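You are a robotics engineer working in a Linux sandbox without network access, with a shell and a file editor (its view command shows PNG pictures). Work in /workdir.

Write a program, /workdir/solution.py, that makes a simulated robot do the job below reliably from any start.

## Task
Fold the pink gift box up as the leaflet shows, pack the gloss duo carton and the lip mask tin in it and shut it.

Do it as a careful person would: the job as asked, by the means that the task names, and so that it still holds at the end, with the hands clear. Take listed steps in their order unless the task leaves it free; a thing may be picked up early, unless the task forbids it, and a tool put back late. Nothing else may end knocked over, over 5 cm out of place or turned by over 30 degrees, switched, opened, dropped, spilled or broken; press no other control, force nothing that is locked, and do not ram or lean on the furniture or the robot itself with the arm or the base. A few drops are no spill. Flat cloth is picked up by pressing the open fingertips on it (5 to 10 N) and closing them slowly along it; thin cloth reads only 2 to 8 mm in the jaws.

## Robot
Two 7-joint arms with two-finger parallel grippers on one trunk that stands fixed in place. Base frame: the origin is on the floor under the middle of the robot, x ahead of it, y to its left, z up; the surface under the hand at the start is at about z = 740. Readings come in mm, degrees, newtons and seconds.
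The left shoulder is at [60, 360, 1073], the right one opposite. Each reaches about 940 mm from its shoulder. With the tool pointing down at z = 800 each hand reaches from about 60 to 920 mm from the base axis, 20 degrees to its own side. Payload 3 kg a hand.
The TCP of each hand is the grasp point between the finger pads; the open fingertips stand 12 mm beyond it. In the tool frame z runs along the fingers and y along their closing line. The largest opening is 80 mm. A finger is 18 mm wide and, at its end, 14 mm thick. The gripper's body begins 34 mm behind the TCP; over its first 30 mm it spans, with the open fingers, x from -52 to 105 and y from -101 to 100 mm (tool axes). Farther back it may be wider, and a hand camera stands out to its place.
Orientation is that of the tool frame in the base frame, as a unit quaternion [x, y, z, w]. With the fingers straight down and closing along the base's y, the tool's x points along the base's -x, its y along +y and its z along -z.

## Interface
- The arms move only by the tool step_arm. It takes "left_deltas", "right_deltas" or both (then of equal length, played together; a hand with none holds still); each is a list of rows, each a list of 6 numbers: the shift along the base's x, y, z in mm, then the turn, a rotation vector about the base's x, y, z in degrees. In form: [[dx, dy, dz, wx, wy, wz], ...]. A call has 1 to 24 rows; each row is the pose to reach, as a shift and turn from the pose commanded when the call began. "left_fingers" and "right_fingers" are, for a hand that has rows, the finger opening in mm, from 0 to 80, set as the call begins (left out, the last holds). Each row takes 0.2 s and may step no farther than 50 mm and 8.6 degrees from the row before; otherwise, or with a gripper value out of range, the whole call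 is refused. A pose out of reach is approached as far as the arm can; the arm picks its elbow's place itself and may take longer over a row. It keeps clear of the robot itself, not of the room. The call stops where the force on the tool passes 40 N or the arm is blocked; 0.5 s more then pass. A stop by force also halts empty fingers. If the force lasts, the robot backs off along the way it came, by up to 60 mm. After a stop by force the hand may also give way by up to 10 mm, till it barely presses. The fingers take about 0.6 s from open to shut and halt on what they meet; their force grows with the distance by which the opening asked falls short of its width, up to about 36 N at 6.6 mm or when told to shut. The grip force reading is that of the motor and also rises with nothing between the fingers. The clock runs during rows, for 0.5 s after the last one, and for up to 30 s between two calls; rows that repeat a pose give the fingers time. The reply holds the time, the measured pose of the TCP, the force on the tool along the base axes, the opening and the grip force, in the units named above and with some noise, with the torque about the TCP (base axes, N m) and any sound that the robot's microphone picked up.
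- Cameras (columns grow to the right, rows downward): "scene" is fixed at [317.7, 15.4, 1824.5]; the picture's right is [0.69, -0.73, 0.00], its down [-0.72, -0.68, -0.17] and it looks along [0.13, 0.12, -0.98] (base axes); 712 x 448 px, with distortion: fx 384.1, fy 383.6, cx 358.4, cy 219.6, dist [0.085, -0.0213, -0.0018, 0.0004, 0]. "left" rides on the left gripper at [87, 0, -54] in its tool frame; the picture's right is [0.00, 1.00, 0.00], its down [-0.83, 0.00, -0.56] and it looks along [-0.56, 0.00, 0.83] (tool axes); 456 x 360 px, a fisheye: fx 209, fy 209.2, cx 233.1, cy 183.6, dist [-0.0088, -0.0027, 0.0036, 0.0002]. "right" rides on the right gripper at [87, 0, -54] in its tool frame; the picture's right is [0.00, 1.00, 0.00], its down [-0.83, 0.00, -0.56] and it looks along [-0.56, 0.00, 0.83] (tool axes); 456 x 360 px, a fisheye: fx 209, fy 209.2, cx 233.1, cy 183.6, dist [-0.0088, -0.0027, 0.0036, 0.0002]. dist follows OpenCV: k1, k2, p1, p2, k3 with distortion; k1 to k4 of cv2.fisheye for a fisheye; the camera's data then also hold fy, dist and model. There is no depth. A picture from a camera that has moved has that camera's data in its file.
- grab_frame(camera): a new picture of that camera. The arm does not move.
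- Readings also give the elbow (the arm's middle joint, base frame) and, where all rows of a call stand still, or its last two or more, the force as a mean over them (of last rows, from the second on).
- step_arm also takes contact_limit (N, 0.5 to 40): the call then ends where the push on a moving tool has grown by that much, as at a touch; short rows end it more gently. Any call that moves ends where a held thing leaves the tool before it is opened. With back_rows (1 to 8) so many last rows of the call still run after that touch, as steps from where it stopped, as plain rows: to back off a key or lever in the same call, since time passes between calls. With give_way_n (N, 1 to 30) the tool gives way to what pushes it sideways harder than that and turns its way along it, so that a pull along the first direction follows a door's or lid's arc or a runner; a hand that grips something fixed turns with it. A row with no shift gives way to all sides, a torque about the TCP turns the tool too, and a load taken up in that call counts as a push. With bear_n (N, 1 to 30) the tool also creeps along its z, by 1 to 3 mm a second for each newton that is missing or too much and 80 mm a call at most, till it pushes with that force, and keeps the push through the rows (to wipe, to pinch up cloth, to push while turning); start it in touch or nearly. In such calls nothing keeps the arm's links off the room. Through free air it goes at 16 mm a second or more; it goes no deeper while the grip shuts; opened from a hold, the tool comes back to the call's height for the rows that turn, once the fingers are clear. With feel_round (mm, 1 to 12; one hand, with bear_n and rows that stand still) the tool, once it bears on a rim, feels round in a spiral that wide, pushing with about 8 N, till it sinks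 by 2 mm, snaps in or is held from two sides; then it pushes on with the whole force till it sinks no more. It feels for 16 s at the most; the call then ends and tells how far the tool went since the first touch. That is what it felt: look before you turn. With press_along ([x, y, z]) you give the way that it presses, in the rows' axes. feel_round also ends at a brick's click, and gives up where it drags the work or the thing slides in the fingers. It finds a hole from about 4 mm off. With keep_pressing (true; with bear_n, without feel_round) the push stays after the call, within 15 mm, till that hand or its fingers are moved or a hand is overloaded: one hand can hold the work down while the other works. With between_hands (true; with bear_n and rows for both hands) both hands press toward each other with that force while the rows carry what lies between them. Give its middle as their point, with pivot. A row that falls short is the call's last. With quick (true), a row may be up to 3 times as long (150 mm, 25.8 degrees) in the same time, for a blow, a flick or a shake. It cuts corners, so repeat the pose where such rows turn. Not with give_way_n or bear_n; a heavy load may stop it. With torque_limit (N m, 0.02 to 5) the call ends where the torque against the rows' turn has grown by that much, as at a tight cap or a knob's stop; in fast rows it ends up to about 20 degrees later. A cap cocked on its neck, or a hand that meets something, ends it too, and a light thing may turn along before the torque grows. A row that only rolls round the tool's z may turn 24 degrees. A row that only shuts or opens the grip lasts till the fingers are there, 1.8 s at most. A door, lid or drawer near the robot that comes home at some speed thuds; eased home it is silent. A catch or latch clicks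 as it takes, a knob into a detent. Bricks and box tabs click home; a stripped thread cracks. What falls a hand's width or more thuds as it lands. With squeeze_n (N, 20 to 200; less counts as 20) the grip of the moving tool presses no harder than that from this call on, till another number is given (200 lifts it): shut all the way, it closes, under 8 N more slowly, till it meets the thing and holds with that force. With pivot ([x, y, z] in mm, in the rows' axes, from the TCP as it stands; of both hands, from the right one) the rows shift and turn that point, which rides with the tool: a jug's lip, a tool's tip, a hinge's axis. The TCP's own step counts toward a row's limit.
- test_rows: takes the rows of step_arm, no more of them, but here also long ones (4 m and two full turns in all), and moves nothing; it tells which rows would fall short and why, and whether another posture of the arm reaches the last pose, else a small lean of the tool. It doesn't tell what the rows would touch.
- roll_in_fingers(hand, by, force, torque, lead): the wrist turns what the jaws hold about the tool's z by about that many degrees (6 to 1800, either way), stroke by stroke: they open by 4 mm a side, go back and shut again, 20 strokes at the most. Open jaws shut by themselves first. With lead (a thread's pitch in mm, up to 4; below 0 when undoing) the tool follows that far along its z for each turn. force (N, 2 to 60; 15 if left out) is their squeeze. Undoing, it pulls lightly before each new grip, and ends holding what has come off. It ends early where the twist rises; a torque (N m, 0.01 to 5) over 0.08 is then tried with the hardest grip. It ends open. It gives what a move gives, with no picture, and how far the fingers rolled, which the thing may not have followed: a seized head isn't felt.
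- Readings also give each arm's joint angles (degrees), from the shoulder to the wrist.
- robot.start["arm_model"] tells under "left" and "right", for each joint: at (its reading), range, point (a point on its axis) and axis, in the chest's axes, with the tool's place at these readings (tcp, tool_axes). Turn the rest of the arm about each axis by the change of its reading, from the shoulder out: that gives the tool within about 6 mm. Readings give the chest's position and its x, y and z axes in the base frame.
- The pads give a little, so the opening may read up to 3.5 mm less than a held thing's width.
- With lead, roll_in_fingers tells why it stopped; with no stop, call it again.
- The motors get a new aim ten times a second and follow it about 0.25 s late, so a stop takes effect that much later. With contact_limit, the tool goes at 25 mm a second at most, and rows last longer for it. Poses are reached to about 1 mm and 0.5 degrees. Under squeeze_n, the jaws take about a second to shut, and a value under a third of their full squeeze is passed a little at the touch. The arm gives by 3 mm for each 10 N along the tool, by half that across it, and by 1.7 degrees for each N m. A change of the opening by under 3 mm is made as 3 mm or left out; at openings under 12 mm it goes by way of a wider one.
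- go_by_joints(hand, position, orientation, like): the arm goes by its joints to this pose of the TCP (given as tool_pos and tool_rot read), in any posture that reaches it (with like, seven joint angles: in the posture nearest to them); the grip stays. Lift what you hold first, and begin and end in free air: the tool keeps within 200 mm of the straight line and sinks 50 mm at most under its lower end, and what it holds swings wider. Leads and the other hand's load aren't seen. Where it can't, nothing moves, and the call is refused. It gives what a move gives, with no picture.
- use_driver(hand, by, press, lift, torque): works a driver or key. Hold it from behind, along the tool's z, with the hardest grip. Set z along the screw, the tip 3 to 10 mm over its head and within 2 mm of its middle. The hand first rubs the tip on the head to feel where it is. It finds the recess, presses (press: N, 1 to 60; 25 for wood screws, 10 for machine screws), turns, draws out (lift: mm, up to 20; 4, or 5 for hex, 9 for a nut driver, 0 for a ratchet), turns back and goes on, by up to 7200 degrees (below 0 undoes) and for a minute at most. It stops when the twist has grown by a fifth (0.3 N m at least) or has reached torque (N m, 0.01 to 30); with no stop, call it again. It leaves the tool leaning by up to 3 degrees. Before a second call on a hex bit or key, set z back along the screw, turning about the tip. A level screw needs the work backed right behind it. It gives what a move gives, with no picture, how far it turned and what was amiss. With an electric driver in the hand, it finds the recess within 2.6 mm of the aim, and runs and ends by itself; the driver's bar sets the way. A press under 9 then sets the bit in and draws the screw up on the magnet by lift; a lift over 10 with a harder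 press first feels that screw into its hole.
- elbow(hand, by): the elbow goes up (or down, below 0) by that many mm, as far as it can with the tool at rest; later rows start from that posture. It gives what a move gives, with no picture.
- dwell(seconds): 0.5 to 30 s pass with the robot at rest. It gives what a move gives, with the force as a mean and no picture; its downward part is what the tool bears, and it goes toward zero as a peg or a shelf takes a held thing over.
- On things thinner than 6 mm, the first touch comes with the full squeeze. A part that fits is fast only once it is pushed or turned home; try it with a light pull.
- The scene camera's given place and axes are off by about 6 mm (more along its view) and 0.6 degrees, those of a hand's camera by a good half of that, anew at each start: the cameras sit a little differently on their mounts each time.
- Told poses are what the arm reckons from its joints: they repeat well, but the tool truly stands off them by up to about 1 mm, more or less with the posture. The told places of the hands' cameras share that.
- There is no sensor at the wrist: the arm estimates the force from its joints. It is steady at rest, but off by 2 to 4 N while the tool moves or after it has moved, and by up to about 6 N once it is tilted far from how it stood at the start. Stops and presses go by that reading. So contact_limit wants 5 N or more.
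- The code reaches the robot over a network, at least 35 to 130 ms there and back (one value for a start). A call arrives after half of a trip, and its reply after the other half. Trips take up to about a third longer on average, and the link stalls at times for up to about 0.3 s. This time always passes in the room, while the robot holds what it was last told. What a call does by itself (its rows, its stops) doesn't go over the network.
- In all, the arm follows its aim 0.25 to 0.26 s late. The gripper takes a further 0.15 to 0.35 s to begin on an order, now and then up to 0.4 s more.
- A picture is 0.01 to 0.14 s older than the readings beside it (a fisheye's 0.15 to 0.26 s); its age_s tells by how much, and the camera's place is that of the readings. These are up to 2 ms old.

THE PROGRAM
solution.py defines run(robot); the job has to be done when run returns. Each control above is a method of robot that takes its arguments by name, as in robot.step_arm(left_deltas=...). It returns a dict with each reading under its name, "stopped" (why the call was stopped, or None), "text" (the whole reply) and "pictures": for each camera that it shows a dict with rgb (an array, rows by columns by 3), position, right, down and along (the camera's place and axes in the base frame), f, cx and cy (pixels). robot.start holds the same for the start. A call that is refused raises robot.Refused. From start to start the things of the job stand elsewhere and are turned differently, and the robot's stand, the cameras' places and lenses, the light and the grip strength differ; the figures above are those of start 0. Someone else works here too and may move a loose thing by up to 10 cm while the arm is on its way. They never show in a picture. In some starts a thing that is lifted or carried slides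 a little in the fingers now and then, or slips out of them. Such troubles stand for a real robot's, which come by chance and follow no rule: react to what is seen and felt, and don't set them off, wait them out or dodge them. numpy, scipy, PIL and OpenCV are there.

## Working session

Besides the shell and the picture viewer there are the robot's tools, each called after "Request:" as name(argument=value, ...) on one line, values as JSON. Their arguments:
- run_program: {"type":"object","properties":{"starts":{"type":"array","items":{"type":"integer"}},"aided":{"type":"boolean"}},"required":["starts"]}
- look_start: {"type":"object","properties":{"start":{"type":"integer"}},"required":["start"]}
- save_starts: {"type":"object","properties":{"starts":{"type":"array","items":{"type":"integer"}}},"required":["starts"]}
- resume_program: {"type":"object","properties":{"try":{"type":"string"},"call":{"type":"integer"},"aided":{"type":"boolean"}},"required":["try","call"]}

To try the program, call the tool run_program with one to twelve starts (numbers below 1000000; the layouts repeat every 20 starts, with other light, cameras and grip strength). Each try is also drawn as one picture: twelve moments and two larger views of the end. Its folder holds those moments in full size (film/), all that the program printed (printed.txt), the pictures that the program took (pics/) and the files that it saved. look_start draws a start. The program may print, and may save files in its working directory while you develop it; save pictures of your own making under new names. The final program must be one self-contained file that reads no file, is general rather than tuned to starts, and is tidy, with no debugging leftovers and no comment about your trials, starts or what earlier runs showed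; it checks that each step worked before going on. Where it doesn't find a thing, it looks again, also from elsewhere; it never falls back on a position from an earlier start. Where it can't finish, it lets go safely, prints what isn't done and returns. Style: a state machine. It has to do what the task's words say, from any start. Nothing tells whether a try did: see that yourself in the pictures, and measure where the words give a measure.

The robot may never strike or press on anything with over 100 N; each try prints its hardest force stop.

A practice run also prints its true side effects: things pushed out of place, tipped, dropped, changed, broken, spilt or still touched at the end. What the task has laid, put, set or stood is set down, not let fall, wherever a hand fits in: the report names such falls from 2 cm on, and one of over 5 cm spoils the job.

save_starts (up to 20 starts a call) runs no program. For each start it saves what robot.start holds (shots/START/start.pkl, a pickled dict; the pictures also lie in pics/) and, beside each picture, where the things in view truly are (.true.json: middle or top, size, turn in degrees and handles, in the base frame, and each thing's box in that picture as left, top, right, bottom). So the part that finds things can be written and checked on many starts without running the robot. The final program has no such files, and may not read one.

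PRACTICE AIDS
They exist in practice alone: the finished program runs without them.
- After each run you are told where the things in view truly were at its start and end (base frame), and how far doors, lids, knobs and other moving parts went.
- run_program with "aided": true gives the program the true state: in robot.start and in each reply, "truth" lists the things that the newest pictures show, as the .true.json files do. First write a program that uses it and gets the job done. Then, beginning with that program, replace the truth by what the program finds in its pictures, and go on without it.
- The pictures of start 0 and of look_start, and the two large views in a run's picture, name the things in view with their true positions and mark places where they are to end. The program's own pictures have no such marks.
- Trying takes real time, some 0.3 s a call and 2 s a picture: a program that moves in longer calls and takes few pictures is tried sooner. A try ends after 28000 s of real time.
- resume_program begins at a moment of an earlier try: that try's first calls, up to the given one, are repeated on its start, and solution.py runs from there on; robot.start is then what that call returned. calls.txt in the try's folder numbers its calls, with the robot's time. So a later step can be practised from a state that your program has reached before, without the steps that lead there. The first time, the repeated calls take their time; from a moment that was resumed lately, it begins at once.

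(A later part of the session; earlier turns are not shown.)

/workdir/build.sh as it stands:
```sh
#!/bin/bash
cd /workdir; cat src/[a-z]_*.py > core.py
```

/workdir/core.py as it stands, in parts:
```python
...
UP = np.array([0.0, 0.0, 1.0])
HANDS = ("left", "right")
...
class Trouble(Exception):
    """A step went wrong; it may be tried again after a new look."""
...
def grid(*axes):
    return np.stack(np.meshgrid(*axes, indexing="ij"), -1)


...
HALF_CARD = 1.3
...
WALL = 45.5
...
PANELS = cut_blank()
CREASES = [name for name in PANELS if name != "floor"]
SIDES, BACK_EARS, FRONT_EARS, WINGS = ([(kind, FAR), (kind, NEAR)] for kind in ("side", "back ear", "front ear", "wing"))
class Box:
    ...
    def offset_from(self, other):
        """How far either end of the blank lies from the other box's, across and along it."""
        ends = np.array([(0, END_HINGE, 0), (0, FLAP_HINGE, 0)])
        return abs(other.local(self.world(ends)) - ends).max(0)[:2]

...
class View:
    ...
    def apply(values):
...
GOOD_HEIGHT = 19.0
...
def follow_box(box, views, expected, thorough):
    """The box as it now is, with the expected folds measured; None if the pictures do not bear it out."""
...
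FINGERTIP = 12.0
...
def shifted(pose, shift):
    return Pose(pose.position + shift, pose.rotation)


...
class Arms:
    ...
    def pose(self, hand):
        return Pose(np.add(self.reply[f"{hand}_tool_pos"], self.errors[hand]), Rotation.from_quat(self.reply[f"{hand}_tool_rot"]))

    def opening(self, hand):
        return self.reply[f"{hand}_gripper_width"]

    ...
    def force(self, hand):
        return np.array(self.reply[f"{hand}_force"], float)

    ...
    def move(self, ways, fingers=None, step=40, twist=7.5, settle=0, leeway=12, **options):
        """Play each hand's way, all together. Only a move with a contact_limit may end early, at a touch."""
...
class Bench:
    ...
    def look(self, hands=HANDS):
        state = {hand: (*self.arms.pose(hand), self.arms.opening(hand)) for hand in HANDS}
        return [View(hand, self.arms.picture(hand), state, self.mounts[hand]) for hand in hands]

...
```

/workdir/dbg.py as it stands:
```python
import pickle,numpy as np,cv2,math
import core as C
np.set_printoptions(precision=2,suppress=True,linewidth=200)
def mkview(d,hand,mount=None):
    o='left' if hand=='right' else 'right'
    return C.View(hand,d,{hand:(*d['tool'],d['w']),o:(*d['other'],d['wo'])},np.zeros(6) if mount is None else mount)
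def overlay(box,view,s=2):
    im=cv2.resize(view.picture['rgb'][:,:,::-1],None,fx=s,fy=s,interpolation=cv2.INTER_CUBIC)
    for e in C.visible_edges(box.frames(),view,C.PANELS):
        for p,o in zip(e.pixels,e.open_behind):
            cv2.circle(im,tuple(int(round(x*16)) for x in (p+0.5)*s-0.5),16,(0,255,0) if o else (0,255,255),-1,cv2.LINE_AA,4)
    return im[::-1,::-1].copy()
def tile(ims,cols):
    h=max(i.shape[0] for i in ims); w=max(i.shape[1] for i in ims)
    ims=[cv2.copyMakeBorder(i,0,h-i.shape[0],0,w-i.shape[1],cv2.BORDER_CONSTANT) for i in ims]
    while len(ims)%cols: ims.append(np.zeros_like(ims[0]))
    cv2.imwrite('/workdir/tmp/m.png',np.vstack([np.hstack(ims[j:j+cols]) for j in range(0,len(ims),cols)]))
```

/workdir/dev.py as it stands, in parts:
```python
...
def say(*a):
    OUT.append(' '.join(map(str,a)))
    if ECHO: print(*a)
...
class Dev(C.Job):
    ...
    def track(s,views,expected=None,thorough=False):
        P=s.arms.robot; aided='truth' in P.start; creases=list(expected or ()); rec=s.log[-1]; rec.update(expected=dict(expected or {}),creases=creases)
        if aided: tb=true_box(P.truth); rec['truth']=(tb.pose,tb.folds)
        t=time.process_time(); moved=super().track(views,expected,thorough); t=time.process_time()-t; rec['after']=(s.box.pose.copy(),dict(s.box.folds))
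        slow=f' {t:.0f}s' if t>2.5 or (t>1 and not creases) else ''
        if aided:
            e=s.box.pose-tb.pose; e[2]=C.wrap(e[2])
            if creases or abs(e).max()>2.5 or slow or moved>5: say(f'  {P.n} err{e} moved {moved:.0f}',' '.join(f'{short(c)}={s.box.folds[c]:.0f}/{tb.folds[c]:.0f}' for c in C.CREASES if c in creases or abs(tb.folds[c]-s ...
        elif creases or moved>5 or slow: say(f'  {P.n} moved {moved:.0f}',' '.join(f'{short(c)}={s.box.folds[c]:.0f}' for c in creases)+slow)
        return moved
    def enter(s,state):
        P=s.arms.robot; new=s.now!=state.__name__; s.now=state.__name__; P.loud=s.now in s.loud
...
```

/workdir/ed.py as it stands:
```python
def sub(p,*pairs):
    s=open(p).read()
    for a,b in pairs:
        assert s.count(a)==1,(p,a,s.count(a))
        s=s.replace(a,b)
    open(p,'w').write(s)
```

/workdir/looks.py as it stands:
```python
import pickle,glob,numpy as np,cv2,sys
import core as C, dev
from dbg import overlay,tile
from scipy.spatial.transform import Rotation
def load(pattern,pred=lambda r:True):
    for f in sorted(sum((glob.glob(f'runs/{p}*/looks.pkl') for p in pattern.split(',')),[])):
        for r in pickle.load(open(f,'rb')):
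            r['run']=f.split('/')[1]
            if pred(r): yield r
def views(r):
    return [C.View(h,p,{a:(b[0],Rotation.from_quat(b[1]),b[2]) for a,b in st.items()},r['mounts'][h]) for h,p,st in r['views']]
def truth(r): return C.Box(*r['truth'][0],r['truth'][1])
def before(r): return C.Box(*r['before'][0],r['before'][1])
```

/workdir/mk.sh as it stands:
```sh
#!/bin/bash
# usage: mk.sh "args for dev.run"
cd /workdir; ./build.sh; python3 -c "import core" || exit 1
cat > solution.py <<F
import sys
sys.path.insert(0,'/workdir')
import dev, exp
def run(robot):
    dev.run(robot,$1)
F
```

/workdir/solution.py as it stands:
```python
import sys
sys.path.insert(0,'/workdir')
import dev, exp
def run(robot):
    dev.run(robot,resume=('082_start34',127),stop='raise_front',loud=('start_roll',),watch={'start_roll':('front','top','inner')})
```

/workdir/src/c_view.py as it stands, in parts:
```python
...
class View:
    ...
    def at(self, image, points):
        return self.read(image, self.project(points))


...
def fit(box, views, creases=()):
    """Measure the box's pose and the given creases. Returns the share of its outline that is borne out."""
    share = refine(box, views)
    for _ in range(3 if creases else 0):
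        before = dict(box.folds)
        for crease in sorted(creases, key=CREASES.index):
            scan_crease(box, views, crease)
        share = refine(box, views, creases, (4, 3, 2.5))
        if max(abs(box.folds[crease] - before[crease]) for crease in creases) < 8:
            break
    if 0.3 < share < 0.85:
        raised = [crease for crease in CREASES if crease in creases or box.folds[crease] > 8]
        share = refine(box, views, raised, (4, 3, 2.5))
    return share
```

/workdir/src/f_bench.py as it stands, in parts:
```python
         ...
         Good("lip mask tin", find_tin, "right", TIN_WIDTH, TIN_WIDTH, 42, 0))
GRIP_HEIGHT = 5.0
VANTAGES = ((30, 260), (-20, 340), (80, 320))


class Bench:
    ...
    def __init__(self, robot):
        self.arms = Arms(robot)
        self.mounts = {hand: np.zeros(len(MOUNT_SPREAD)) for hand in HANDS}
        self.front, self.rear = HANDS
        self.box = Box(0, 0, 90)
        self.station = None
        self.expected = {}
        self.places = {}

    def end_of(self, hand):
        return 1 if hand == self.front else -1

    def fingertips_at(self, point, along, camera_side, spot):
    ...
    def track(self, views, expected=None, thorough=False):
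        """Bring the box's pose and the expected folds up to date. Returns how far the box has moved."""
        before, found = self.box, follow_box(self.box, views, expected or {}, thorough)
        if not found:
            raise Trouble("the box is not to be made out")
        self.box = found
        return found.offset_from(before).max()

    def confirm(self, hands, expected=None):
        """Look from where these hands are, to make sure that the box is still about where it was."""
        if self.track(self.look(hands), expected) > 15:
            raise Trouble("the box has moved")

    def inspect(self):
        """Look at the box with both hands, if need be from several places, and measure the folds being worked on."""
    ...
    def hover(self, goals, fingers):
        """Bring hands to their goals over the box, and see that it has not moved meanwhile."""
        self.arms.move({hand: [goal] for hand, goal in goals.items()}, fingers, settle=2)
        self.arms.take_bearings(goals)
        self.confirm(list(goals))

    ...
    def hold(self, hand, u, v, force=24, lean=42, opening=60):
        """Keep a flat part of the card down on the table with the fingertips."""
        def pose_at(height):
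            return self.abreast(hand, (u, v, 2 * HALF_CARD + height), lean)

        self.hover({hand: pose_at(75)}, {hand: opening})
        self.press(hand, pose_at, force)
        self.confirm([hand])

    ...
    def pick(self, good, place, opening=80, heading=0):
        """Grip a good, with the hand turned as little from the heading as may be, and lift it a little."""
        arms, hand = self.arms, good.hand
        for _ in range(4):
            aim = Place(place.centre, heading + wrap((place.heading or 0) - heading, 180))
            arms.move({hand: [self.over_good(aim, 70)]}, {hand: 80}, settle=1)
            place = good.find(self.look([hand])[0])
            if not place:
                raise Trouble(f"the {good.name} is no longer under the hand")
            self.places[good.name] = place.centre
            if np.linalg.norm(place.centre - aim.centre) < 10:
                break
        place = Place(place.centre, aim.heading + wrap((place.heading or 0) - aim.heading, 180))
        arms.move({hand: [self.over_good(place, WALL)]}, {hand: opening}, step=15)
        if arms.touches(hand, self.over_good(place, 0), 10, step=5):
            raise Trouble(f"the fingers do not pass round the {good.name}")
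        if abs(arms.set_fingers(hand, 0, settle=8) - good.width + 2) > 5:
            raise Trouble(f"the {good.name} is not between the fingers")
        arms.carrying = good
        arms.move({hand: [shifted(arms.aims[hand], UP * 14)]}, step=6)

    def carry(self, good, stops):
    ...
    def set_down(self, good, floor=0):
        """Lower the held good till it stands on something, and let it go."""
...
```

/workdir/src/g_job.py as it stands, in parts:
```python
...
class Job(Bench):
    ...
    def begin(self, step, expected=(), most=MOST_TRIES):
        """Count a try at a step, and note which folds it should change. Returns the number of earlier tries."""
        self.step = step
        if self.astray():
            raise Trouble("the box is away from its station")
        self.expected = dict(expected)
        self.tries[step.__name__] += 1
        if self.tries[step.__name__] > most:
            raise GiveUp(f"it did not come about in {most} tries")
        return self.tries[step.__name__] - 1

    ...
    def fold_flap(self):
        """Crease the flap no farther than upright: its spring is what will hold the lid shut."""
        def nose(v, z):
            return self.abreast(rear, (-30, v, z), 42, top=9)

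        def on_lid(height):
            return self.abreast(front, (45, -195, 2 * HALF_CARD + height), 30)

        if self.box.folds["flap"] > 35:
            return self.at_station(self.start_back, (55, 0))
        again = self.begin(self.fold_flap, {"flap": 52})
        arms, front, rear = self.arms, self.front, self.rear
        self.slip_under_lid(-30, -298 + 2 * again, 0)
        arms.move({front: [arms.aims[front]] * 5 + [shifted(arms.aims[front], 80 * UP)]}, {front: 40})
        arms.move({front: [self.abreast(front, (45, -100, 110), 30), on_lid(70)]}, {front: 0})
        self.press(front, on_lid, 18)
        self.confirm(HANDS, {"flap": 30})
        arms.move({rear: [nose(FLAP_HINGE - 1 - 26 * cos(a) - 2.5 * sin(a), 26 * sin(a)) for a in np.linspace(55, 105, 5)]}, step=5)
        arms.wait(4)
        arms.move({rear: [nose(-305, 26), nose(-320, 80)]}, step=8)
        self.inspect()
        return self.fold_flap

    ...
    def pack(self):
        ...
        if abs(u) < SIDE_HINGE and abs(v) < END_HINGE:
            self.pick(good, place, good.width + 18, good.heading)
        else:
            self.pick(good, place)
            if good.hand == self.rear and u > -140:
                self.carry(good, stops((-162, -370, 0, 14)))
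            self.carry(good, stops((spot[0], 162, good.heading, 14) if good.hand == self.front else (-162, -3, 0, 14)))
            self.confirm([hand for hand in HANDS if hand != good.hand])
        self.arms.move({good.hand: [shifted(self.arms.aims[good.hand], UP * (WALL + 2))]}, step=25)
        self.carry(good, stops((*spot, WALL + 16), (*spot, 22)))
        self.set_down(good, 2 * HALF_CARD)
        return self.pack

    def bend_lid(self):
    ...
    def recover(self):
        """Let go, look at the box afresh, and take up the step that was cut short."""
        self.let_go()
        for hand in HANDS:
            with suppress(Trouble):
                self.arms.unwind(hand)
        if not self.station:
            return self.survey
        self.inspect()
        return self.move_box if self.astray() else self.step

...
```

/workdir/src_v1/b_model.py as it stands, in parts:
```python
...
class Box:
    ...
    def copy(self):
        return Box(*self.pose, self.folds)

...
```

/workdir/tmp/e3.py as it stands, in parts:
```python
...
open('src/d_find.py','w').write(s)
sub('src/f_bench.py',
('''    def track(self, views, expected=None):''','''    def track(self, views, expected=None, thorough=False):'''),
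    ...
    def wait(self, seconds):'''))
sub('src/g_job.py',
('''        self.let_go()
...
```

Request:
resume_program(try="082_start34", call=127, aided=true)

```text
start 34: the program ran to its end; ended at 290 s after 57 calls; force stops 0; side effects: none; picture: runs/089_start34/film.png
truly, at the start (base frame, mm): pink gift box middle [618.0, 93.0, 741.0], turned -150.0 degrees; gloss duo carton middle [650.0, 458.0, 749.0], turned -35.0 degrees; pink gift box inside top [619.0, 92.0, 743.0], turned -150.0 degrees; lip mask tin middle [585.0, -233.0, 749.0], turned -124.0 degrees; pink gift box right lid wing middle [633.0, -137.0, 741.0], turned to 0.0 degrees (shut 90.0, open 0.0); pink gift box inner wall middle [539.0, 227.0, 741.0], turned to 0.0 degrees (shut 90.0, open 0.0); pink gift box wall top middle [552.0, 205.0, 741.0], turned to -0.0 degrees (shut 90.0, open 0.0); pink gift box right back ear middle [572.0, -54.0, 741.0], turned to 0.0 degrees (shut 90.0, open 0.0); pink gift box lid middle [721.0, -82.0, 741.0], turned to 0.0 degrees (shut 90.0, open 0.0); pink gift box lid flap middle [769.0, -164.0, 741.0], turned to 0.0 degrees (shut 90.0, open 0.0); pink gift box left front ear middle [663.0, 243.0, 741.0], turned to -0.0 degrees (shut 90.0, open 0.0); pink gift box front wall middle [565.0, 183.0, 741.0], turned to -0.0 degrees (shut 90.0, open 0.0); pink gift box back wall middle [671.0, 3.0, 741.0], turned to -0.0 degrees (shut 90.0, open 0.0); pink gift box right front ear middle [466.0, 128.0, 741.0], turned to -0.0 degrees (shut 90.0, open 0.0); pink gift box right side middle [520.0, 35.0, 741.0], turned to 0.0 degrees (shut 90.0, open 0.0); pink gift box left lid wing middle [812.0, -32.0, 741.0], turned to 0.0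 degrees (shut 90.0, open 0.0)
truly, at the end (base frame, mm): pink gift box middle [564.0, 27.0, 742.0], turned -179.0 degrees; gloss duo carton middle [650.0, 458.0, 749.0], turned -35.0 degrees; pink gift box inside top [564.0, 25.0, 743.0], turned -179.0 degrees; lip mask tin middle [569.0, -346.0, 749.0], turned -124.0 degrees; pink gift box inner wall middle [562.0, 157.0, 771.0], turned to 3.6 degrees (shut 90.0, open 0.0); pink gift box left front ear middle [632.0, 108.0, 770.0], turned to 85.0 degrees (shut 90.0, open 0.0); pink gift box wall top middle [563.0, 154.0, 746.0], turned to 77.7 degrees (shut 90.0, open 0.0); pink gift box front wall middle [563.0, 131.0, 742.0], turned to 1.2 degrees (shut 90.0, open 0.0); pink gift box lid flap middle [568.0, -271.0, 742.0], turned to 0.2 degrees (shut 90.0, open 0.0); pink gift box right front ear middle [498.0, 106.0, 767.0], turned to 86.2 degrees (shut 90.0, open 0.0); pink gift box lid middle [567.0, -177.0, 741.0], turned to 0.0 degrees (shut 90.0, open 0.0); pink gift box left lid wing middle [671.0, -178.0, 742.0], turned to 0.3 degrees (shut 90.0, open 0.0); pink gift box left side middle [661.0, 28.0, 764.0], turned to 77.0 degrees (shut 90.0, open 0.0); pink gift box right lid wing middle [463.0, -181.0, 742.0], turned to 0.3 degrees (shut 90.0, open 0.0); pink gift box right side middle [470.0, 25.0, 764.0], turned to 83.9 degrees (shut 90.0, open 0.0); pink gift box back wall middle [566.0, -78.0, 742.0], turned to -0.1 degrees (shut 90.0, open 0.0)
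truly, parts that move: pink gift box right lid wing turns from 90 (shut) to 0 (open) degrees: 0 at the start, 0 to 0.3 on the way, 0.3 at the end; pink gift box inner wall turns from 90 (shut) to 0 (open) degrees: 0 at the start, 0 to 15.2 on the way, 3.6 at the end; pink gift box wall top turns from 90 (shut) to 0 (open) degrees: -0 at the start, -0 to 135.3 on the way, 77.7 at the end; pink gift box right back ear turns from 90 (shut) to 0 (open) degrees: 0 at the start, 0 to 85 on the way, 84.9 at the end; pink gift box lid turns from 90 (shut) to 0 (open) degrees: 0 at the start, 0 to 0.5 on the way, 0 at the end; pink gift box lid flap turns from 90 (shut) to 0 (open) degrees: 0 at the start, 0 to 0.2 on the way, 0.2 at the end; pink gift box left front ear turns from 90 (shut) to 0 (open) degrees: -0 at the start, -0 to 89 on the way, 85 at the end; pink gift box front wall turns from 90 (shut) to 0 (open) degrees: -0 at the start, -0 to 9.4 on the way, 1.2 at the end
[127] t=228 start_roll (563,28,91)
     128 F (29,187,152) (-1,-5,1) w80 g0 L (0,-115,84) (2,-1,-2) w60 g0 F=0 T=1 I=-0 (0,1) t0
     132 L (1,-115,14) (2,-1,0) w60 g0 F=0 T=1 I=-0 (0,1) t0
     135 L (1,-116,9) (-1,-2,8) w59 g0 F=0 T=1 I=-0 (0,1) t0
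     138 L (1,-116,9) (-5,-2,19) w59 g0 F=0 T=1 I=-0 (0,1) t0
     141 F=0 T=1 I=-0 (0,1) t0
     145 F (0,147,13) (0,-1,-1) w80 g0 L (0,-116,9) (-6,-2,23) w59 g0 F=0 T=1 I=-0 (0,1) t0
     148 F (0,144,3) (-2,1,4) w80 g0 F=0 T=1 I=-0 (0,1) t0
     151 F (0,137,3) (-2,12,4) w80 g0 F=-0 T=0 I=-0 (1,1) t0
     154 F (1,136,5) (-3,15,3) w80 g0 L (2,-118,9) (-3,-4,21) w59 g0 F=0 T=3 I=3 (1,0) t0
     157 F (1,115,52) (0,5,3) w80 g0 L (2,-119,8) (-2,-5,22) w59 g0 F=-0 T=40 I=15 (1,-1) t0
     160 F (1,154,86) (0,-2,-1) w80 g0 F=0 T=16 I=1 (1,-1) t0
     163 F (30,185,152) (-2,-3,-2) w80 g0 L (30,-255,152) (1,-1,-1) w80 g0 F=0 T=16 I=1 (1,-1) t0
  167 err[-0.5 -1.5 -0.2] moved 3 F=0/0 T=14/16 I=3/1
[167] t=258 crease_roll (564,25,91)
  184 err[-0.2 -1.7 -0.2] moved 1 F=4/1 T=74/78 I=4/4
[184] t=290 raise_front (564,25,91)
```

```bash
cd /workdir && cat > exp.py <<'E'
import dev, numpy as np, pickle
from core import *
class X(dev.Dev):
    shots=[]
    def tell(self,good,tag):
        P=self.arms.robot; v=self.look([good.hand])[0]; t=P.truth[good.name]; p,r=self.arms.pose(good.hand)
        print(P.n,tag,good.name[:3],r.inv().apply(np.subtract(t['centre'],p)),'tilt',t.get('tilt'),'z',t['centre'][2]-740,f'w{self.arms.opening(good.hand):.1f}',self.arms.force(good.hand),self.arms.reply[good.hand+'_moment'])
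    def pick(self,good,place,*a):
        super().pick(good,place,*a); self.tell(good,'picked')
    def carry(self,good,stops):
        for s in stops:
            self.tell(good,'before'); super().carry(good,[s]); self.tell(good,'after')
E
./mk.sh "resume=('082_start33',309),cls=exp.X,stop='bend_lid recover'"
```

```text
(no output)
```

Request:
resume_program(try="082_start33", call=309, aided=true)

```text
start 33: the program ran to its end; ended at 622 s after 49 calls; force stops 0; side effects: none; picture: runs/090_start33/film.png
truly, at the start (base frame, mm): pink gift box middle [504.0, 50.0, 741.0], turned -179.0 degrees; gloss duo carton middle [447.0, 317.0, 749.0], turned -33.0 degrees; pink gift box inside top [505.0, 48.0, 743.0], turned -179.0 degrees; lip mask tin middle [417.0, -308.0, 749.0], turned -103.0 degrees; pink gift box lid flap middle [509.0, -248.0, 741.0], turned to 0.0 degrees (shut 90.0, open 0.0); pink gift box inner wall middle [502.0, 205.0, 741.0], turned to 0.0 degrees (shut 90.0, open 0.0); pink gift box lid middle [507.0, -154.0, 741.0], turned to 0.0 degrees (shut 90.0, open 0.0); pink gift box wall top middle [503.0, 180.0, 741.0], turned to -0.0 degrees (shut 90.0, open 0.0); pink gift box left lid wing middle [612.0, -155.0, 741.0], turned to 0.0 degrees (shut 90.0, open 0.0); pink gift box front wall middle [503.0, 154.0, 741.0], turned to -0.0 degrees (shut 90.0, open 0.0); pink gift box right front ear middle [389.0, 155.0, 741.0], turned to -0.0 degrees (shut 90.0, open 0.0); pink gift box right lid wing middle [403.0, -158.0, 741.0], turned to 0.0 degrees (shut 90.0, open 0.0); pink gift box back wall middle [506.0, -55.0, 741.0], turned to -0.0 degrees (shut 90.0, open 0.0); pink gift box left front ear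 middle [617.0, 158.0, 741.0], turned to -0.0 degrees (shut 90.0, open 0.0); pink gift box left back ear middle [620.0, -52.0, 741.0], turned to 0.0 degrees (shut 90.0, open 0.0); pink gift box right side middle [390.0, 48.0, 741.0], turned to 0.0 degrees (shut 90.0, open 0.0)
truly, at the end (base frame, mm): pink gift box middle [492.0, 44.0, 741.0], turned 178.0 degrees; gloss duo carton middle [519.0, 170.0, 775.0], turned -90.0 degrees; pink gift box inside top [492.0, 42.0, 743.0], turned 178.0 degrees; lip mask tin middle [451.0, -346.0, 749.0], turned -103.0 degrees; pink gift box lid flap middle [485.0, -220.0, 843.0], turned to 54.0 degrees (shut 90.0, open 0.0); pink gift box left lid wing middle [572.0, -146.0, 810.0], turned to 94.8 degrees (shut 90.0, open 0.0); pink gift box lid middle [487.0, -148.0, 793.0], turned to -0.6 degrees (shut 90.0, open 0.0); pink gift box right lid wing middle [400.0, -141.0, 810.0], turned to 91.7 degrees (shut 90.0, open 0.0); pink gift box back wall middle [489.0, -58.0, 751.0], turned to 25.6 degrees (shut 90.0, open 0.0); pink gift box left back ear middle [556.0, -38.0, 764.0], turned to 85.0 degrees (shut 90.0, open 0.0); pink gift box wall top middle [494.0, 122.0, 787.0], turned to 87.0 degrees (shut 90.0, open 0.0); pink gift box front wall middle [495.0, 126.0, 764.0], turned to 89.4 degrees (shut 90.0, open 0.0); pink gift box right back ear middle [423.0, -34.0, 764.0], turned to 85.8 degrees (shut 90.0, open 0.0); pink gift box inner wall middle [494.0, 118.0, 765.0], turned to 92.1 degrees (shut 90.0, open 0.0); pink gift box left front ear middle [558.0, 120.0, 764.0], turned to 89.6 degrees (shut 90.0, open 0.0); pink gift box left side middle [584.0, 41.0, 764.0], turned to 89.0 degrees (shut 90.0, open 0.0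)
truly, parts that move: pink gift box lid flap turns from 90 (shut) to 0 (open) degrees: 0 at the start, 0 to 96.6 on the way, 54 at the end; pink gift box inner wall turns from 90 (shut) to 0 (open) degrees: 0 at the start, -1.2 to 109 on the way, 92.1 at the end; pink gift box lid turns from 90 (shut) to 0 (open) degrees: 0 at the start, -0.6 to 12.4 on the way, -0.6 at the end; pink gift box wall top turns from 90 (shut) to 0 (open) degrees: -0 at the start, -0 to 133 on the way, 87 at the end; pink gift box left lid wing turns from 90 (shut) to 0 (open) degrees: 0 at the start, 0 to 163.6 on the way, 94.8 at the end; pink gift box front wall turns from 90 (shut) to 0 (open) degrees: -0 at the start, -0.1 to 90.6 on the way, 89.4 at the end; pink gift box right front ear turns from 90 (shut) to 0 (open) degrees: -0 at the start, -21.7 to 148.6 on the way, 89.6 at the end; pink gift box right lid wing turns from 90 (shut) to 0 (open) degrees: 0 at the start, 0 to 158.3 on the way, 91.7 at the end
[309] t=562 pack (492,170,91)
318 picked glo [-1.4 -0.5  7.6] tilt 0 z 23.0 w46.4 [ 0.2  1.4 -1.1] [0.02, 0.0, -0.09]
319 before glo [-1.4 -0.5  7.6] tilt 0 z 23.0 w46.4 [ 0.2  1.4 -1.1] [0.02, 0.0, -0.09]
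321 after glo [26.6 -0.3 20.5] tilt 0 z 10.0 w45.9 [-0.1  1.7  1.9] [-0.12, 0.14, 0.01]
324 before glo [26.5 -0.9 20.6] tilt 0 z 57.0 w45.9 [ 0.5  0.9 -0.8] [0.18, 0.05, -0.03]
326 after glo [26.1 -0.5 21.1] tilt 0 z 57.0 w45.9 [0.2 0.6 0.2] [0.05, 0.04, -0.05]
327 before glo [26.1 -0.5 21.1] tilt 0 z 57.0 w45.9 [0.2 0.6 0.2] [0.05, 0.04, -0.05]
329 after glo [25.8 -0.9 23.5] tilt 6 z 15.0 w45.9 [-1.2 -0.4  2.8] [0.35, -0.17, -0.07]
341 picked glo [ 2.  -0.5  7.6] tilt 0 z 23.0 w46.6 [ 0.7 -0.1 -1.1] [0.14, 0.01, -0.14]
343 before glo [2.4 0.1 7. ] tilt 0 z 71.0 w46.6 [ 1.4  0.  -1.4] [0.16, 0.05, 0.01]
345 after glo [2.5 0.  7.6] tilt 0 z 71.0 w46.6 [ 0.4  0.4 -1.4] [0.11, -0.01, -0.06]
346 before glo [2.5 0.  7.6] tilt 0 z 71.0 w46.6 [ 0.4  0.4 -1.4] [0.11, -0.01, -0.06]
348 after glo [ 0.3 -0.2  7.2] tilt 28 z 36.0 w46.6 [ 0.2  4.1 10.2] [-0.26, 0.16, -0.04]
  358 err[ 0.2 -0.5  0.4] moved 127  2s
!! 358 pack: the box is away from its station [1036]
     358 F (18,313,152) (-2,1,1) w80 g0 L (42,-286,152) (-1,-1,0) w80 g0
Trouble at 'pack': the box is away from its station
[358] t=622 recover (492,43,88)
```

```bash
cd /workdir && cat > /tmp/v.py <<'E'
from looks import *
ims=[]
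for r in load('090'):
    if r['n'] in (318,321,324,329,341,343): ims.append(r['views'][0][1]['rgb'][:,:,::-1].copy())
tile(ims,3)
E
PYTHONPATH=. python3 /tmp/v.py
```

```text
Traceback (most recent call last):
  File "/tmp/v.py", line 1, in <module>
    from looks import *
  File "/workdir/looks.py", line 1, in <module>
    import pickle,glob,numpy as np,cv2,sys
ModuleNotFoundError: No module named 'cv2'
```

View /workdir/tmp/m.png

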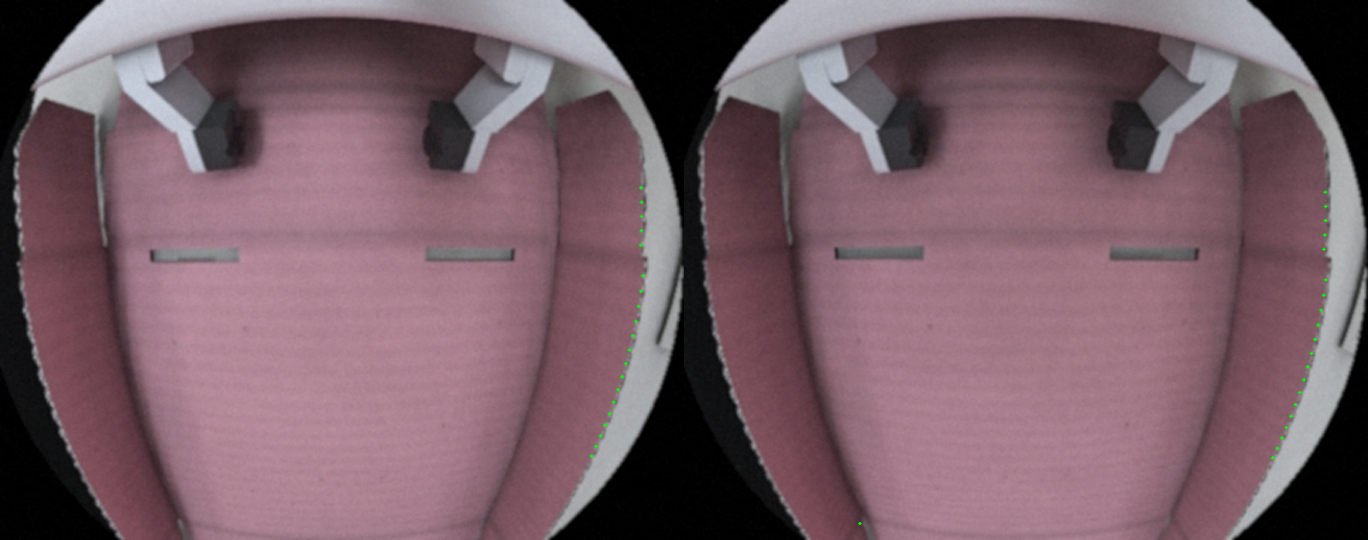

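```bash
cd /workdir && echo $PYTHONPATH; cat > py <<'E'
#!/bin/bash
cd /workdir; PYTHONPATH=/workdir:$PYTHONPATH python3 "$@"
E
chmod +x py; ./py /tmp/v.py
```

```text
(no output)
```

View /workdir/tmp/m.png

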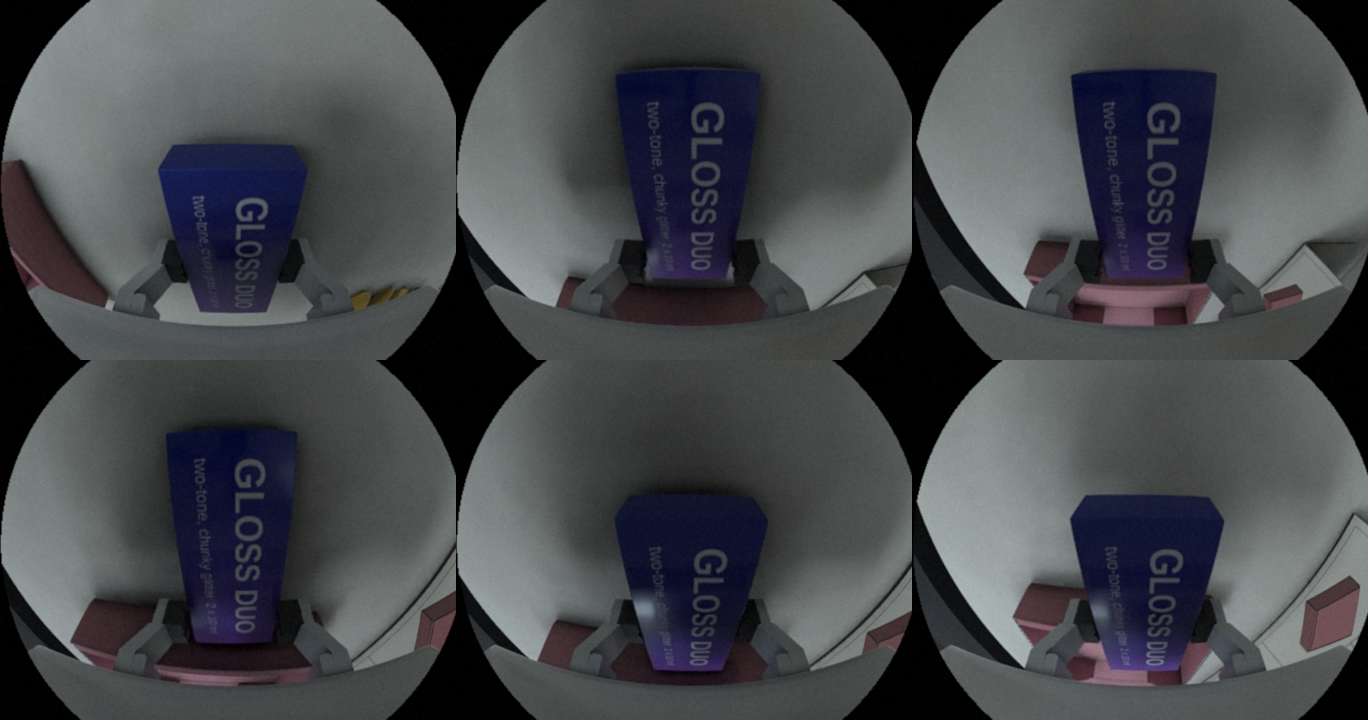

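```bash
cd /workdir && cat > /tmp/e1.py <<'E'
from ed import sub
sub('src/f_bench.py',
('''        self.places = {}

''','''        self.places = {}
        self.wary = True
        self.grasp, self.slides = None, 0

'''),
('''        """Bring the box's pose and the expected folds up to date. Returns how far the box has moved."""
        before, found = self.box, follow_box(self.box, views, expected or {}, thorough)
        if not found:
            raise Trouble("the box is not to be made out")
        self.box = found
        return found.offset_from(before).max()

    def confirm(self, hands, expected=None):
        """Look from where these hands are, to make sure that the box is still about where it was."""
        if self.track(self.look(hands), expected) > 15:
            raise Trouble("the box has moved")
''','''        """Bring the box's pose and the expected folds up to date. Returns whether the box was made out."""
        found = follow_box(self.box, views, expected or {}, thorough)
        self.box = found or self.box
        return bool(found)

    def confirm(self, hands=HANDS, expected=None):
        """Look from where these hands are, to make sure that the box is still about where it was.

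        If they see too little of it, the step is broken off for a better look, but only once."""
        before = self.box
        if not self.track(self.look(hands), expected) and self.wary:
            self.wary = False
            raise Trouble("the box is not to be made out")
        if self.box.offset_from(before).max() > 15:
            raise Trouble("the box has moved")
'''),
('''            with suppress(Trouble):
                self.track(self.look(), self.expected, thorough=True)
''','''            if self.track(self.look(), self.expected, thorough=True):
'''),
('''        self.confirm(list(goals))''','''        self.confirm()'''),
('''        self.confirm([hand])''','''        self.confirm()'''),
('''        arms.carrying = good
        arms.move({hand: [shifted(arms.aims[hand], UP * 14)]}, step=6)
''','''        arms.carrying, self.grasp = good, self.print_between_fingers(hand)
        arms.move({hand: [shifted(arms.aims[hand], UP * 14)]}, step=6)

    def print_between_fingers(self, hand):
        """The middle of a held good's top as the hand's camera shows it, by the millimetre and freed of shading."""
        view, (position, rotation) = self.look([hand])[0], self.arms.pose(hand)
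        top = grid(np.arange(-22, 23), np.arange(-20, 21), [GRIP_HEIGHT + FINGERTIP - GOOD_HEIGHT])[:, :, 0]
        light = view.at(view.light, position + top @ rotation.as_matrix().T)
        return cv2.GaussianBlur(light, (0, 0), 0.8) - cv2.GaussianBlur(light, (0, 0), 3)

    def check_grasp(self, good):
        """Make sure that a good still sits in the fingers as it did when it was gripped."""
        likeness = cv2.matchTemplate(self.print_between_fingers(good.hand), self.grasp[7:-7, 3:-3], cv2.TM_CCOEFF_NORMED).max()
        if likeness < 0.6 and self.slides < MOST_SLIDES:
            self.slides += 1
            raise Trouble(f"the {good.name} has slid in the fingers")
'''),
('''GRIP_HEIGHT = 5.0
''','''GRIP_HEIGHT = 5.0
MOST_SLIDES = 4
'''))
sub('src/g_job.py',
('''        self.tries[step.__name__] += 1
        if self.tries[step.__name__] > most:''','''        self.tries[step.__name__] += 1
        self.wary |= self.tries[step.__name__] == 1
        if self.tries[step.__name__] > most:'''),
('''        self.confirm(HANDS, {"flap": 30})''','''        self.confirm(expected={"flap": 30})'''),
('''UP * (WALL + 2))]}, step=25)
''','''UP * (WALL + 2))]}, step=25)
        self.check_grasp(good)
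'''),
('''        self.set_down(good, 2 * HALF_CARD)
''','''        self.set_down(good, 2 * HALF_CARD)
        self.inspect()
'''))
sub('src/c_view.py',('''        raised = [crease for crease in CREASES if crease in creases or box.folds[crease] > 8]
''','''        raised = [crease for crease in CREASES if crease in creases or box.folds[crease] > 8]
        raised += [ear for ear in BACK_EARS + FRONT_EARS if ear not in raised and PANELS[ear].parent in raised]
'''))
sub('dev.py',('''t=time.process_time(); moved=super().track(views,expected,thorough); t=time.process_time()-t;''','''t=time.process_time(); b0=s.box; ok=super().track(views,expected,thorough); moved=s.box.offset_from(b0).max(); t=time.process_time()-t; (ok or say(f'  {P.n} BLIND'));'''),
('''        return moved
''','''        return ok
    def check_grasp(s,good):
        now=s.print_between_fingers(good.hand); m=C.cv2.matchTemplate(now,s.grasp[7:-7,3:-3],C.cv2.TM_CCOEFF_NORMED); P=s.arms.robot; t=P.truth.get(good.name); p,r=s.arms.pose(good.hand)
        say(f'  {P.n} GRASP {good.name[:3]} {m.max():.2f}',np.subtract(np.unravel_index(m.argmax(),m.shape),(7,3)),r.inv().apply(np.subtract(t['centre'],p)) if t else '')
        s.log[-1]['prints']=(s.grasp,now); super().check_grasp(good)
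'''))
E
./py /tmp/e1.py; grep -n "42" -B3 -A6 runs/082_start35/log.txt | sed -n 1,24p | cut -c1-220; ./mk.sh "resume=('082_start33',309),stop='bend_lid'"
```

```text
1-[0] t=0 survey (0,0,90)
2:[15] t=15 clear_goods (426,130,100)
3:[36] t=54 move_box (426,130,100)
4:   # 42 ['stopped in row 6 (left hand): the force on the tool passed its limit at 40 N (the readings are from ']
5:!! 42 move_box: the arm stopped in row 6 (left hand): the force on the tool passed its limit at 40 N (the readings are from af [784, 634, 625]
6:     42 F (-5,-55,6) (1,2,0) w10 g0 L (-58,-273,9) (2,0,0) w0 g23
7:[42] t=65 recover (426,130,100)
8-  46 err[-0.2  0.3  0.1] moved 88  2s
9:[46] t=69 start_sides (427,42,90)
10-  57 err[ 0.1  0.  -0.1] moved 11 sn=15/17 sf=19/21
11-[57] t=87 fold_sides (434,44,91)
12-  80 err[ 0.4  0.3 -0.1] moved 1 sn=84/84 sf=83/82
13-[80] t=131 fold_back_ears (435,44,91)
14-  103 err[-0.2 -0.3  0.1] moved 2 sn=85/84 ben=84/86 sf=79/79 bef=85/86
15-[103] t=177 fold_front_ears (436,45,91)
--
17-  126 err[-0.5 -0.4 -0.1] moved 1 sn=85/84 fen=90/87 sf=81/80 fef=89/85
18-[126] t=224 start_roll (436,45,91)
19-  141 err[ 0.4  0.5 -0.2] moved 2 F=1/1 T=16/16 I=3/4
20:[141] t=250 crease_roll (437,42,91)
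21-  159 err[-0.5  0.2 -0.1] moved 0 F=5/1 T=75/77 I=4/5
22:[159] t=281 raise_front (438,42,91)
23-  178 err[-0.1  0.2  0. ] moved 2 F=44/45 T=62/62
24-[178] t=316 lock_front (438,40,91)
```

Request:
resume_program(try="082_start33", call=309, aided=true)

```text
start 33: the program ran to its end; ended at 645 s after 56 calls; force stops 0; side effects: none; picture: runs/091_start33/film.png
truly, at the start (base frame, mm): pink gift box middle [504.0, 50.0, 741.0], turned -179.0 degrees; gloss duo carton middle [447.0, 317.0, 749.0], turned -33.0 degrees; pink gift box inside top [505.0, 48.0, 743.0], turned -179.0 degrees; lip mask tin middle [417.0, -308.0, 749.0], turned -103.0 degrees; pink gift box lid flap middle [509.0, -248.0, 741.0], turned to 0.0 degrees (shut 90.0, open 0.0); pink gift box inner wall middle [502.0, 205.0, 741.0], turned to 0.0 degrees (shut 90.0, open 0.0); pink gift box lid middle [507.0, -154.0, 741.0], turned to 0.0 degrees (shut 90.0, open 0.0); pink gift box wall top middle [503.0, 180.0, 741.0], turned to -0.0 degrees (shut 90.0, open 0.0); pink gift box left lid wing middle [612.0, -155.0, 741.0], turned to 0.0 degrees (shut 90.0, open 0.0); pink gift box front wall middle [503.0, 154.0, 741.0], turned to -0.0 degrees (shut 90.0, open 0.0); pink gift box right front ear middle [389.0, 155.0, 741.0], turned to -0.0 degrees (shut 90.0, open 0.0); pink gift box right lid wing middle [403.0, -158.0, 741.0], turned to 0.0 degrees (shut 90.0, open 0.0); pink gift box back wall middle [506.0, -55.0, 741.0], turned to -0.0 degrees (shut 90.0, open 0.0); pink gift box left front ear middle [617.0, 158.0, 741.0], turned to -0.0 degrees (shut 90.0, open 0.0); pink gift box left back ear middle [620.0, -52.0, 741.0], turned to 0.0 degrees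 (shut 90.0, open 0.0); pink gift box right side middle [390.0, 48.0, 741.0], turned to 0.0 degrees (shut 90.0, open 0.0)
truly, at the end (base frame, mm): pink gift box middle [492.0, 170.0, 741.0], turned -179.0 degrees; gloss duo carton middle [519.0, 167.0, 752.0], turned -89.0 degrees; pink gift box inside top [492.0, 168.0, 743.0], turned -179.0 degrees; lip mask tin middle [450.0, 168.0, 752.0], turned -102.0 degrees; pink gift box wall top middle [491.0, 248.0, 787.0], turned to 84.7 degrees (shut 90.0, open 0.0); pink gift box lid flap middle [495.0, -92.0, 848.0], turned to 54.1 degrees (shut 90.0, open 0.0); pink gift box front wall middle [491.0, 252.0, 764.0], turned to 89.4 degrees (shut 90.0, open 0.0); pink gift box left front ear middle [554.0, 249.0, 765.0], turned to 89.6 degrees (shut 90.0, open 0.0); pink gift box inner wall middle [491.0, 244.0, 765.0], turned to 94.3 degrees (shut 90.0, open 0.0); pink gift box right front ear middle [428.0, 247.0, 765.0], turned to 89.6 degrees (shut 90.0, open 0.0); pink gift box left side middle [584.0, 171.0, 764.0], turned to 89.0 degrees (shut 90.0, open 0.0); pink gift box lid middle [494.0, -21.0, 796.0], turned to -0.2 degrees (shut 90.0, open 0.0); pink gift box left lid wing middle [580.0, -15.0, 813.0], turned to 94.8 degrees (shut 90.0, open 0.0); pink gift box right side middle [400.0, 169.0, 764.0], turned to 89.0 degrees (shut 90.0, open 0.0); pink gift box right lid wing middle [408.0, -17.0, 813.0], turned to 91.7 degrees (shut 90.0, open 0.0); pink gift box left back ear middle [559.0, 90.0, 764.0], turned to 85.2 degrees (shut 90.0, open 0.0)
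truly, parts that move: pink gift box lid flap turns from 90 (shut) to 0 (open) degrees: 0 at the start, 0 to 54.1 on the way, 54.1 at the end; pink gift box inner wall turns from 90 (shut) to 0 (open) degrees: 0 at the start, 0 to 94.3 on the way, 94.3 at the end; pink gift box lid turns from 90 (shut) to 0 (open) degrees: 0 at the start, -0.2 to 0 on the way, -0.2 at the end; pink gift box wall top turns from 90 (shut) to 0 (open) degrees: -0 at the start, -0 to 84.7 on the way, 84.7 at the end; pink gift box left lid wing turns from 90 (shut) to 0 (open) degrees: 0 at the start, 0 to 94.8 on the way, 94.8 at the end; pink gift box front wall turns from 90 (shut) to 0 (open) degrees: -0 at the start, -0 to 89.4 on the way, 89.4 at the end; pink gift box right front ear turns from 90 (shut) to 0 (open) degrees: -0 at the start, -0 to 89.6 on the way, 89.6 at the end; pink gift box right lid wing turns from 90 (shut) to 0 (open) degrees: 0 at the start, 0 to 91.7 on the way, 91.7 at the end
[309] t=562 pack (492,170,91)
  322 GRASP glo 0.93 [ 0 -1] [-1.3 -0.4  6.8]
  351 GRASP lip 0.87 [0 0] [-0.3  0.7  6.5]
[365] t=645 bend_lid (492,170,91)
```

```bash
cd /workdir && cat > /tmp/v.py <<'E'
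from looks import *
for j in pickle.load(open('runs/082_start35/joints.pkl','rb')):
    if 37<=j[0]<=43: print(j[0],j[1],dev.I(j[2]),dev.I(j[3]),dev.I(j[4]),dev.I(j[5]))
def pr(r):
    v=views(r)[0]; h=v.hand; p,q,_=r['views'][0][2][h]
    top=C.grid(np.arange(-22,23),np.arange(-20,21),[-2])[:,:,0]
    l=v.at(v.light,p+top@Rotation.from_quat(q).as_matrix().T)
    return cv2.GaussianBlur(l,(0,0),0.8)-cv2.GaussianBlur(l,(0,0),3)
R={r['n']:r for r in load('090')}
for a,b in ((318,321),(318,324),(341,343),(341,345),(341,348),(321,329)): print(a,b,cv2.matchTemplate(pr(R[b]),pr(R[a])[7:-7,3:-3],cv2.TM_CCOEFF_NORMED).max())
ims=[]
for r in load('091',lambda r:'prints' in r):
    ims+=[r['views'][0][1]['rgb'][:,:,::-1].copy()]+[cv2.cvtColor(cv2.resize(np.uint8(np.clip(p*500+128,0,255)),None,fx=8,fy=8),cv2.COLOR_GRAY2BGR) for p in r['prints']]
tile(ims,3)
E
./py /tmp/v.py; sed -n 38,45p runs/082_start35/calls.txt
```

```text
37 left (6,7,22,155,61,17,59) (414,184,827) (172,318,1377) (0,0,0)
37 right (15,20,20,137,89,26,40) (456,-47,828) (226,-287,1344) (2,1,1)
40 left (3,24,26,148,78,8,38) (415,185,757) (254,315,1332) (-1,0,6)
40 right (15,32,19,131,97,24,26) (457,-47,758) (278,-273,1301) (-1,1,5)
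41 left (14,28,25,141,71,5,54) (426,101,757) (259,276,1318) (-5,4,7)
41 right (9,25,16,143,98,30,18) (422,-135,758) (261,-307,1325) (5,4,6)
42 left (17,29,23,140,68,5,59) (429,80,757) (259,265,1314) (0,2,0)
42 right (7,24,15,146,97,32,16) (414,-156,758) (257,-314,1330) (2,0,0)
43 left (19,18,19,145,61,12,67) (430,97,804) (213,279,1350) (0,1,0)
43 right (5,15,13,151,88,35,23) (414,-187,797) (217,-329,1358) (1,0,-2)
318 321 0.19381067
318 324 0.26009178
341 343 0.9734306
341 345 0.9740015
341 348 0.50918496
321 329 0.44119757
38 55.8 s grab_frame
39 55.8 s grab_frame
40 57.7 s step_arm
41 63.1 s step_arm
42 64.9 s step_arm
43 66.4 s step_arm
44 69.0 s step_arm
45 69.0 s grab_frame
```

View /workdir/tmp/m.png

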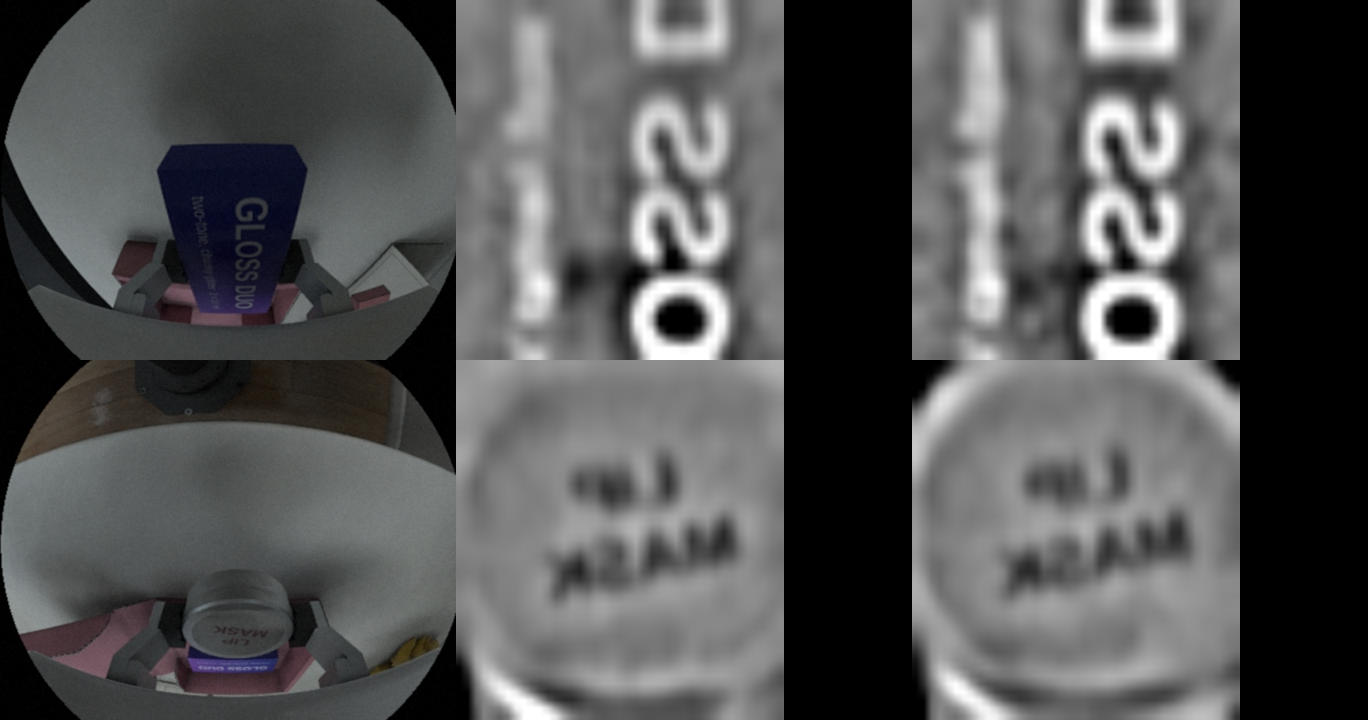

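```bash
cd /workdir && ./mk.sh "echo=False"
```

```text
(no output)
```

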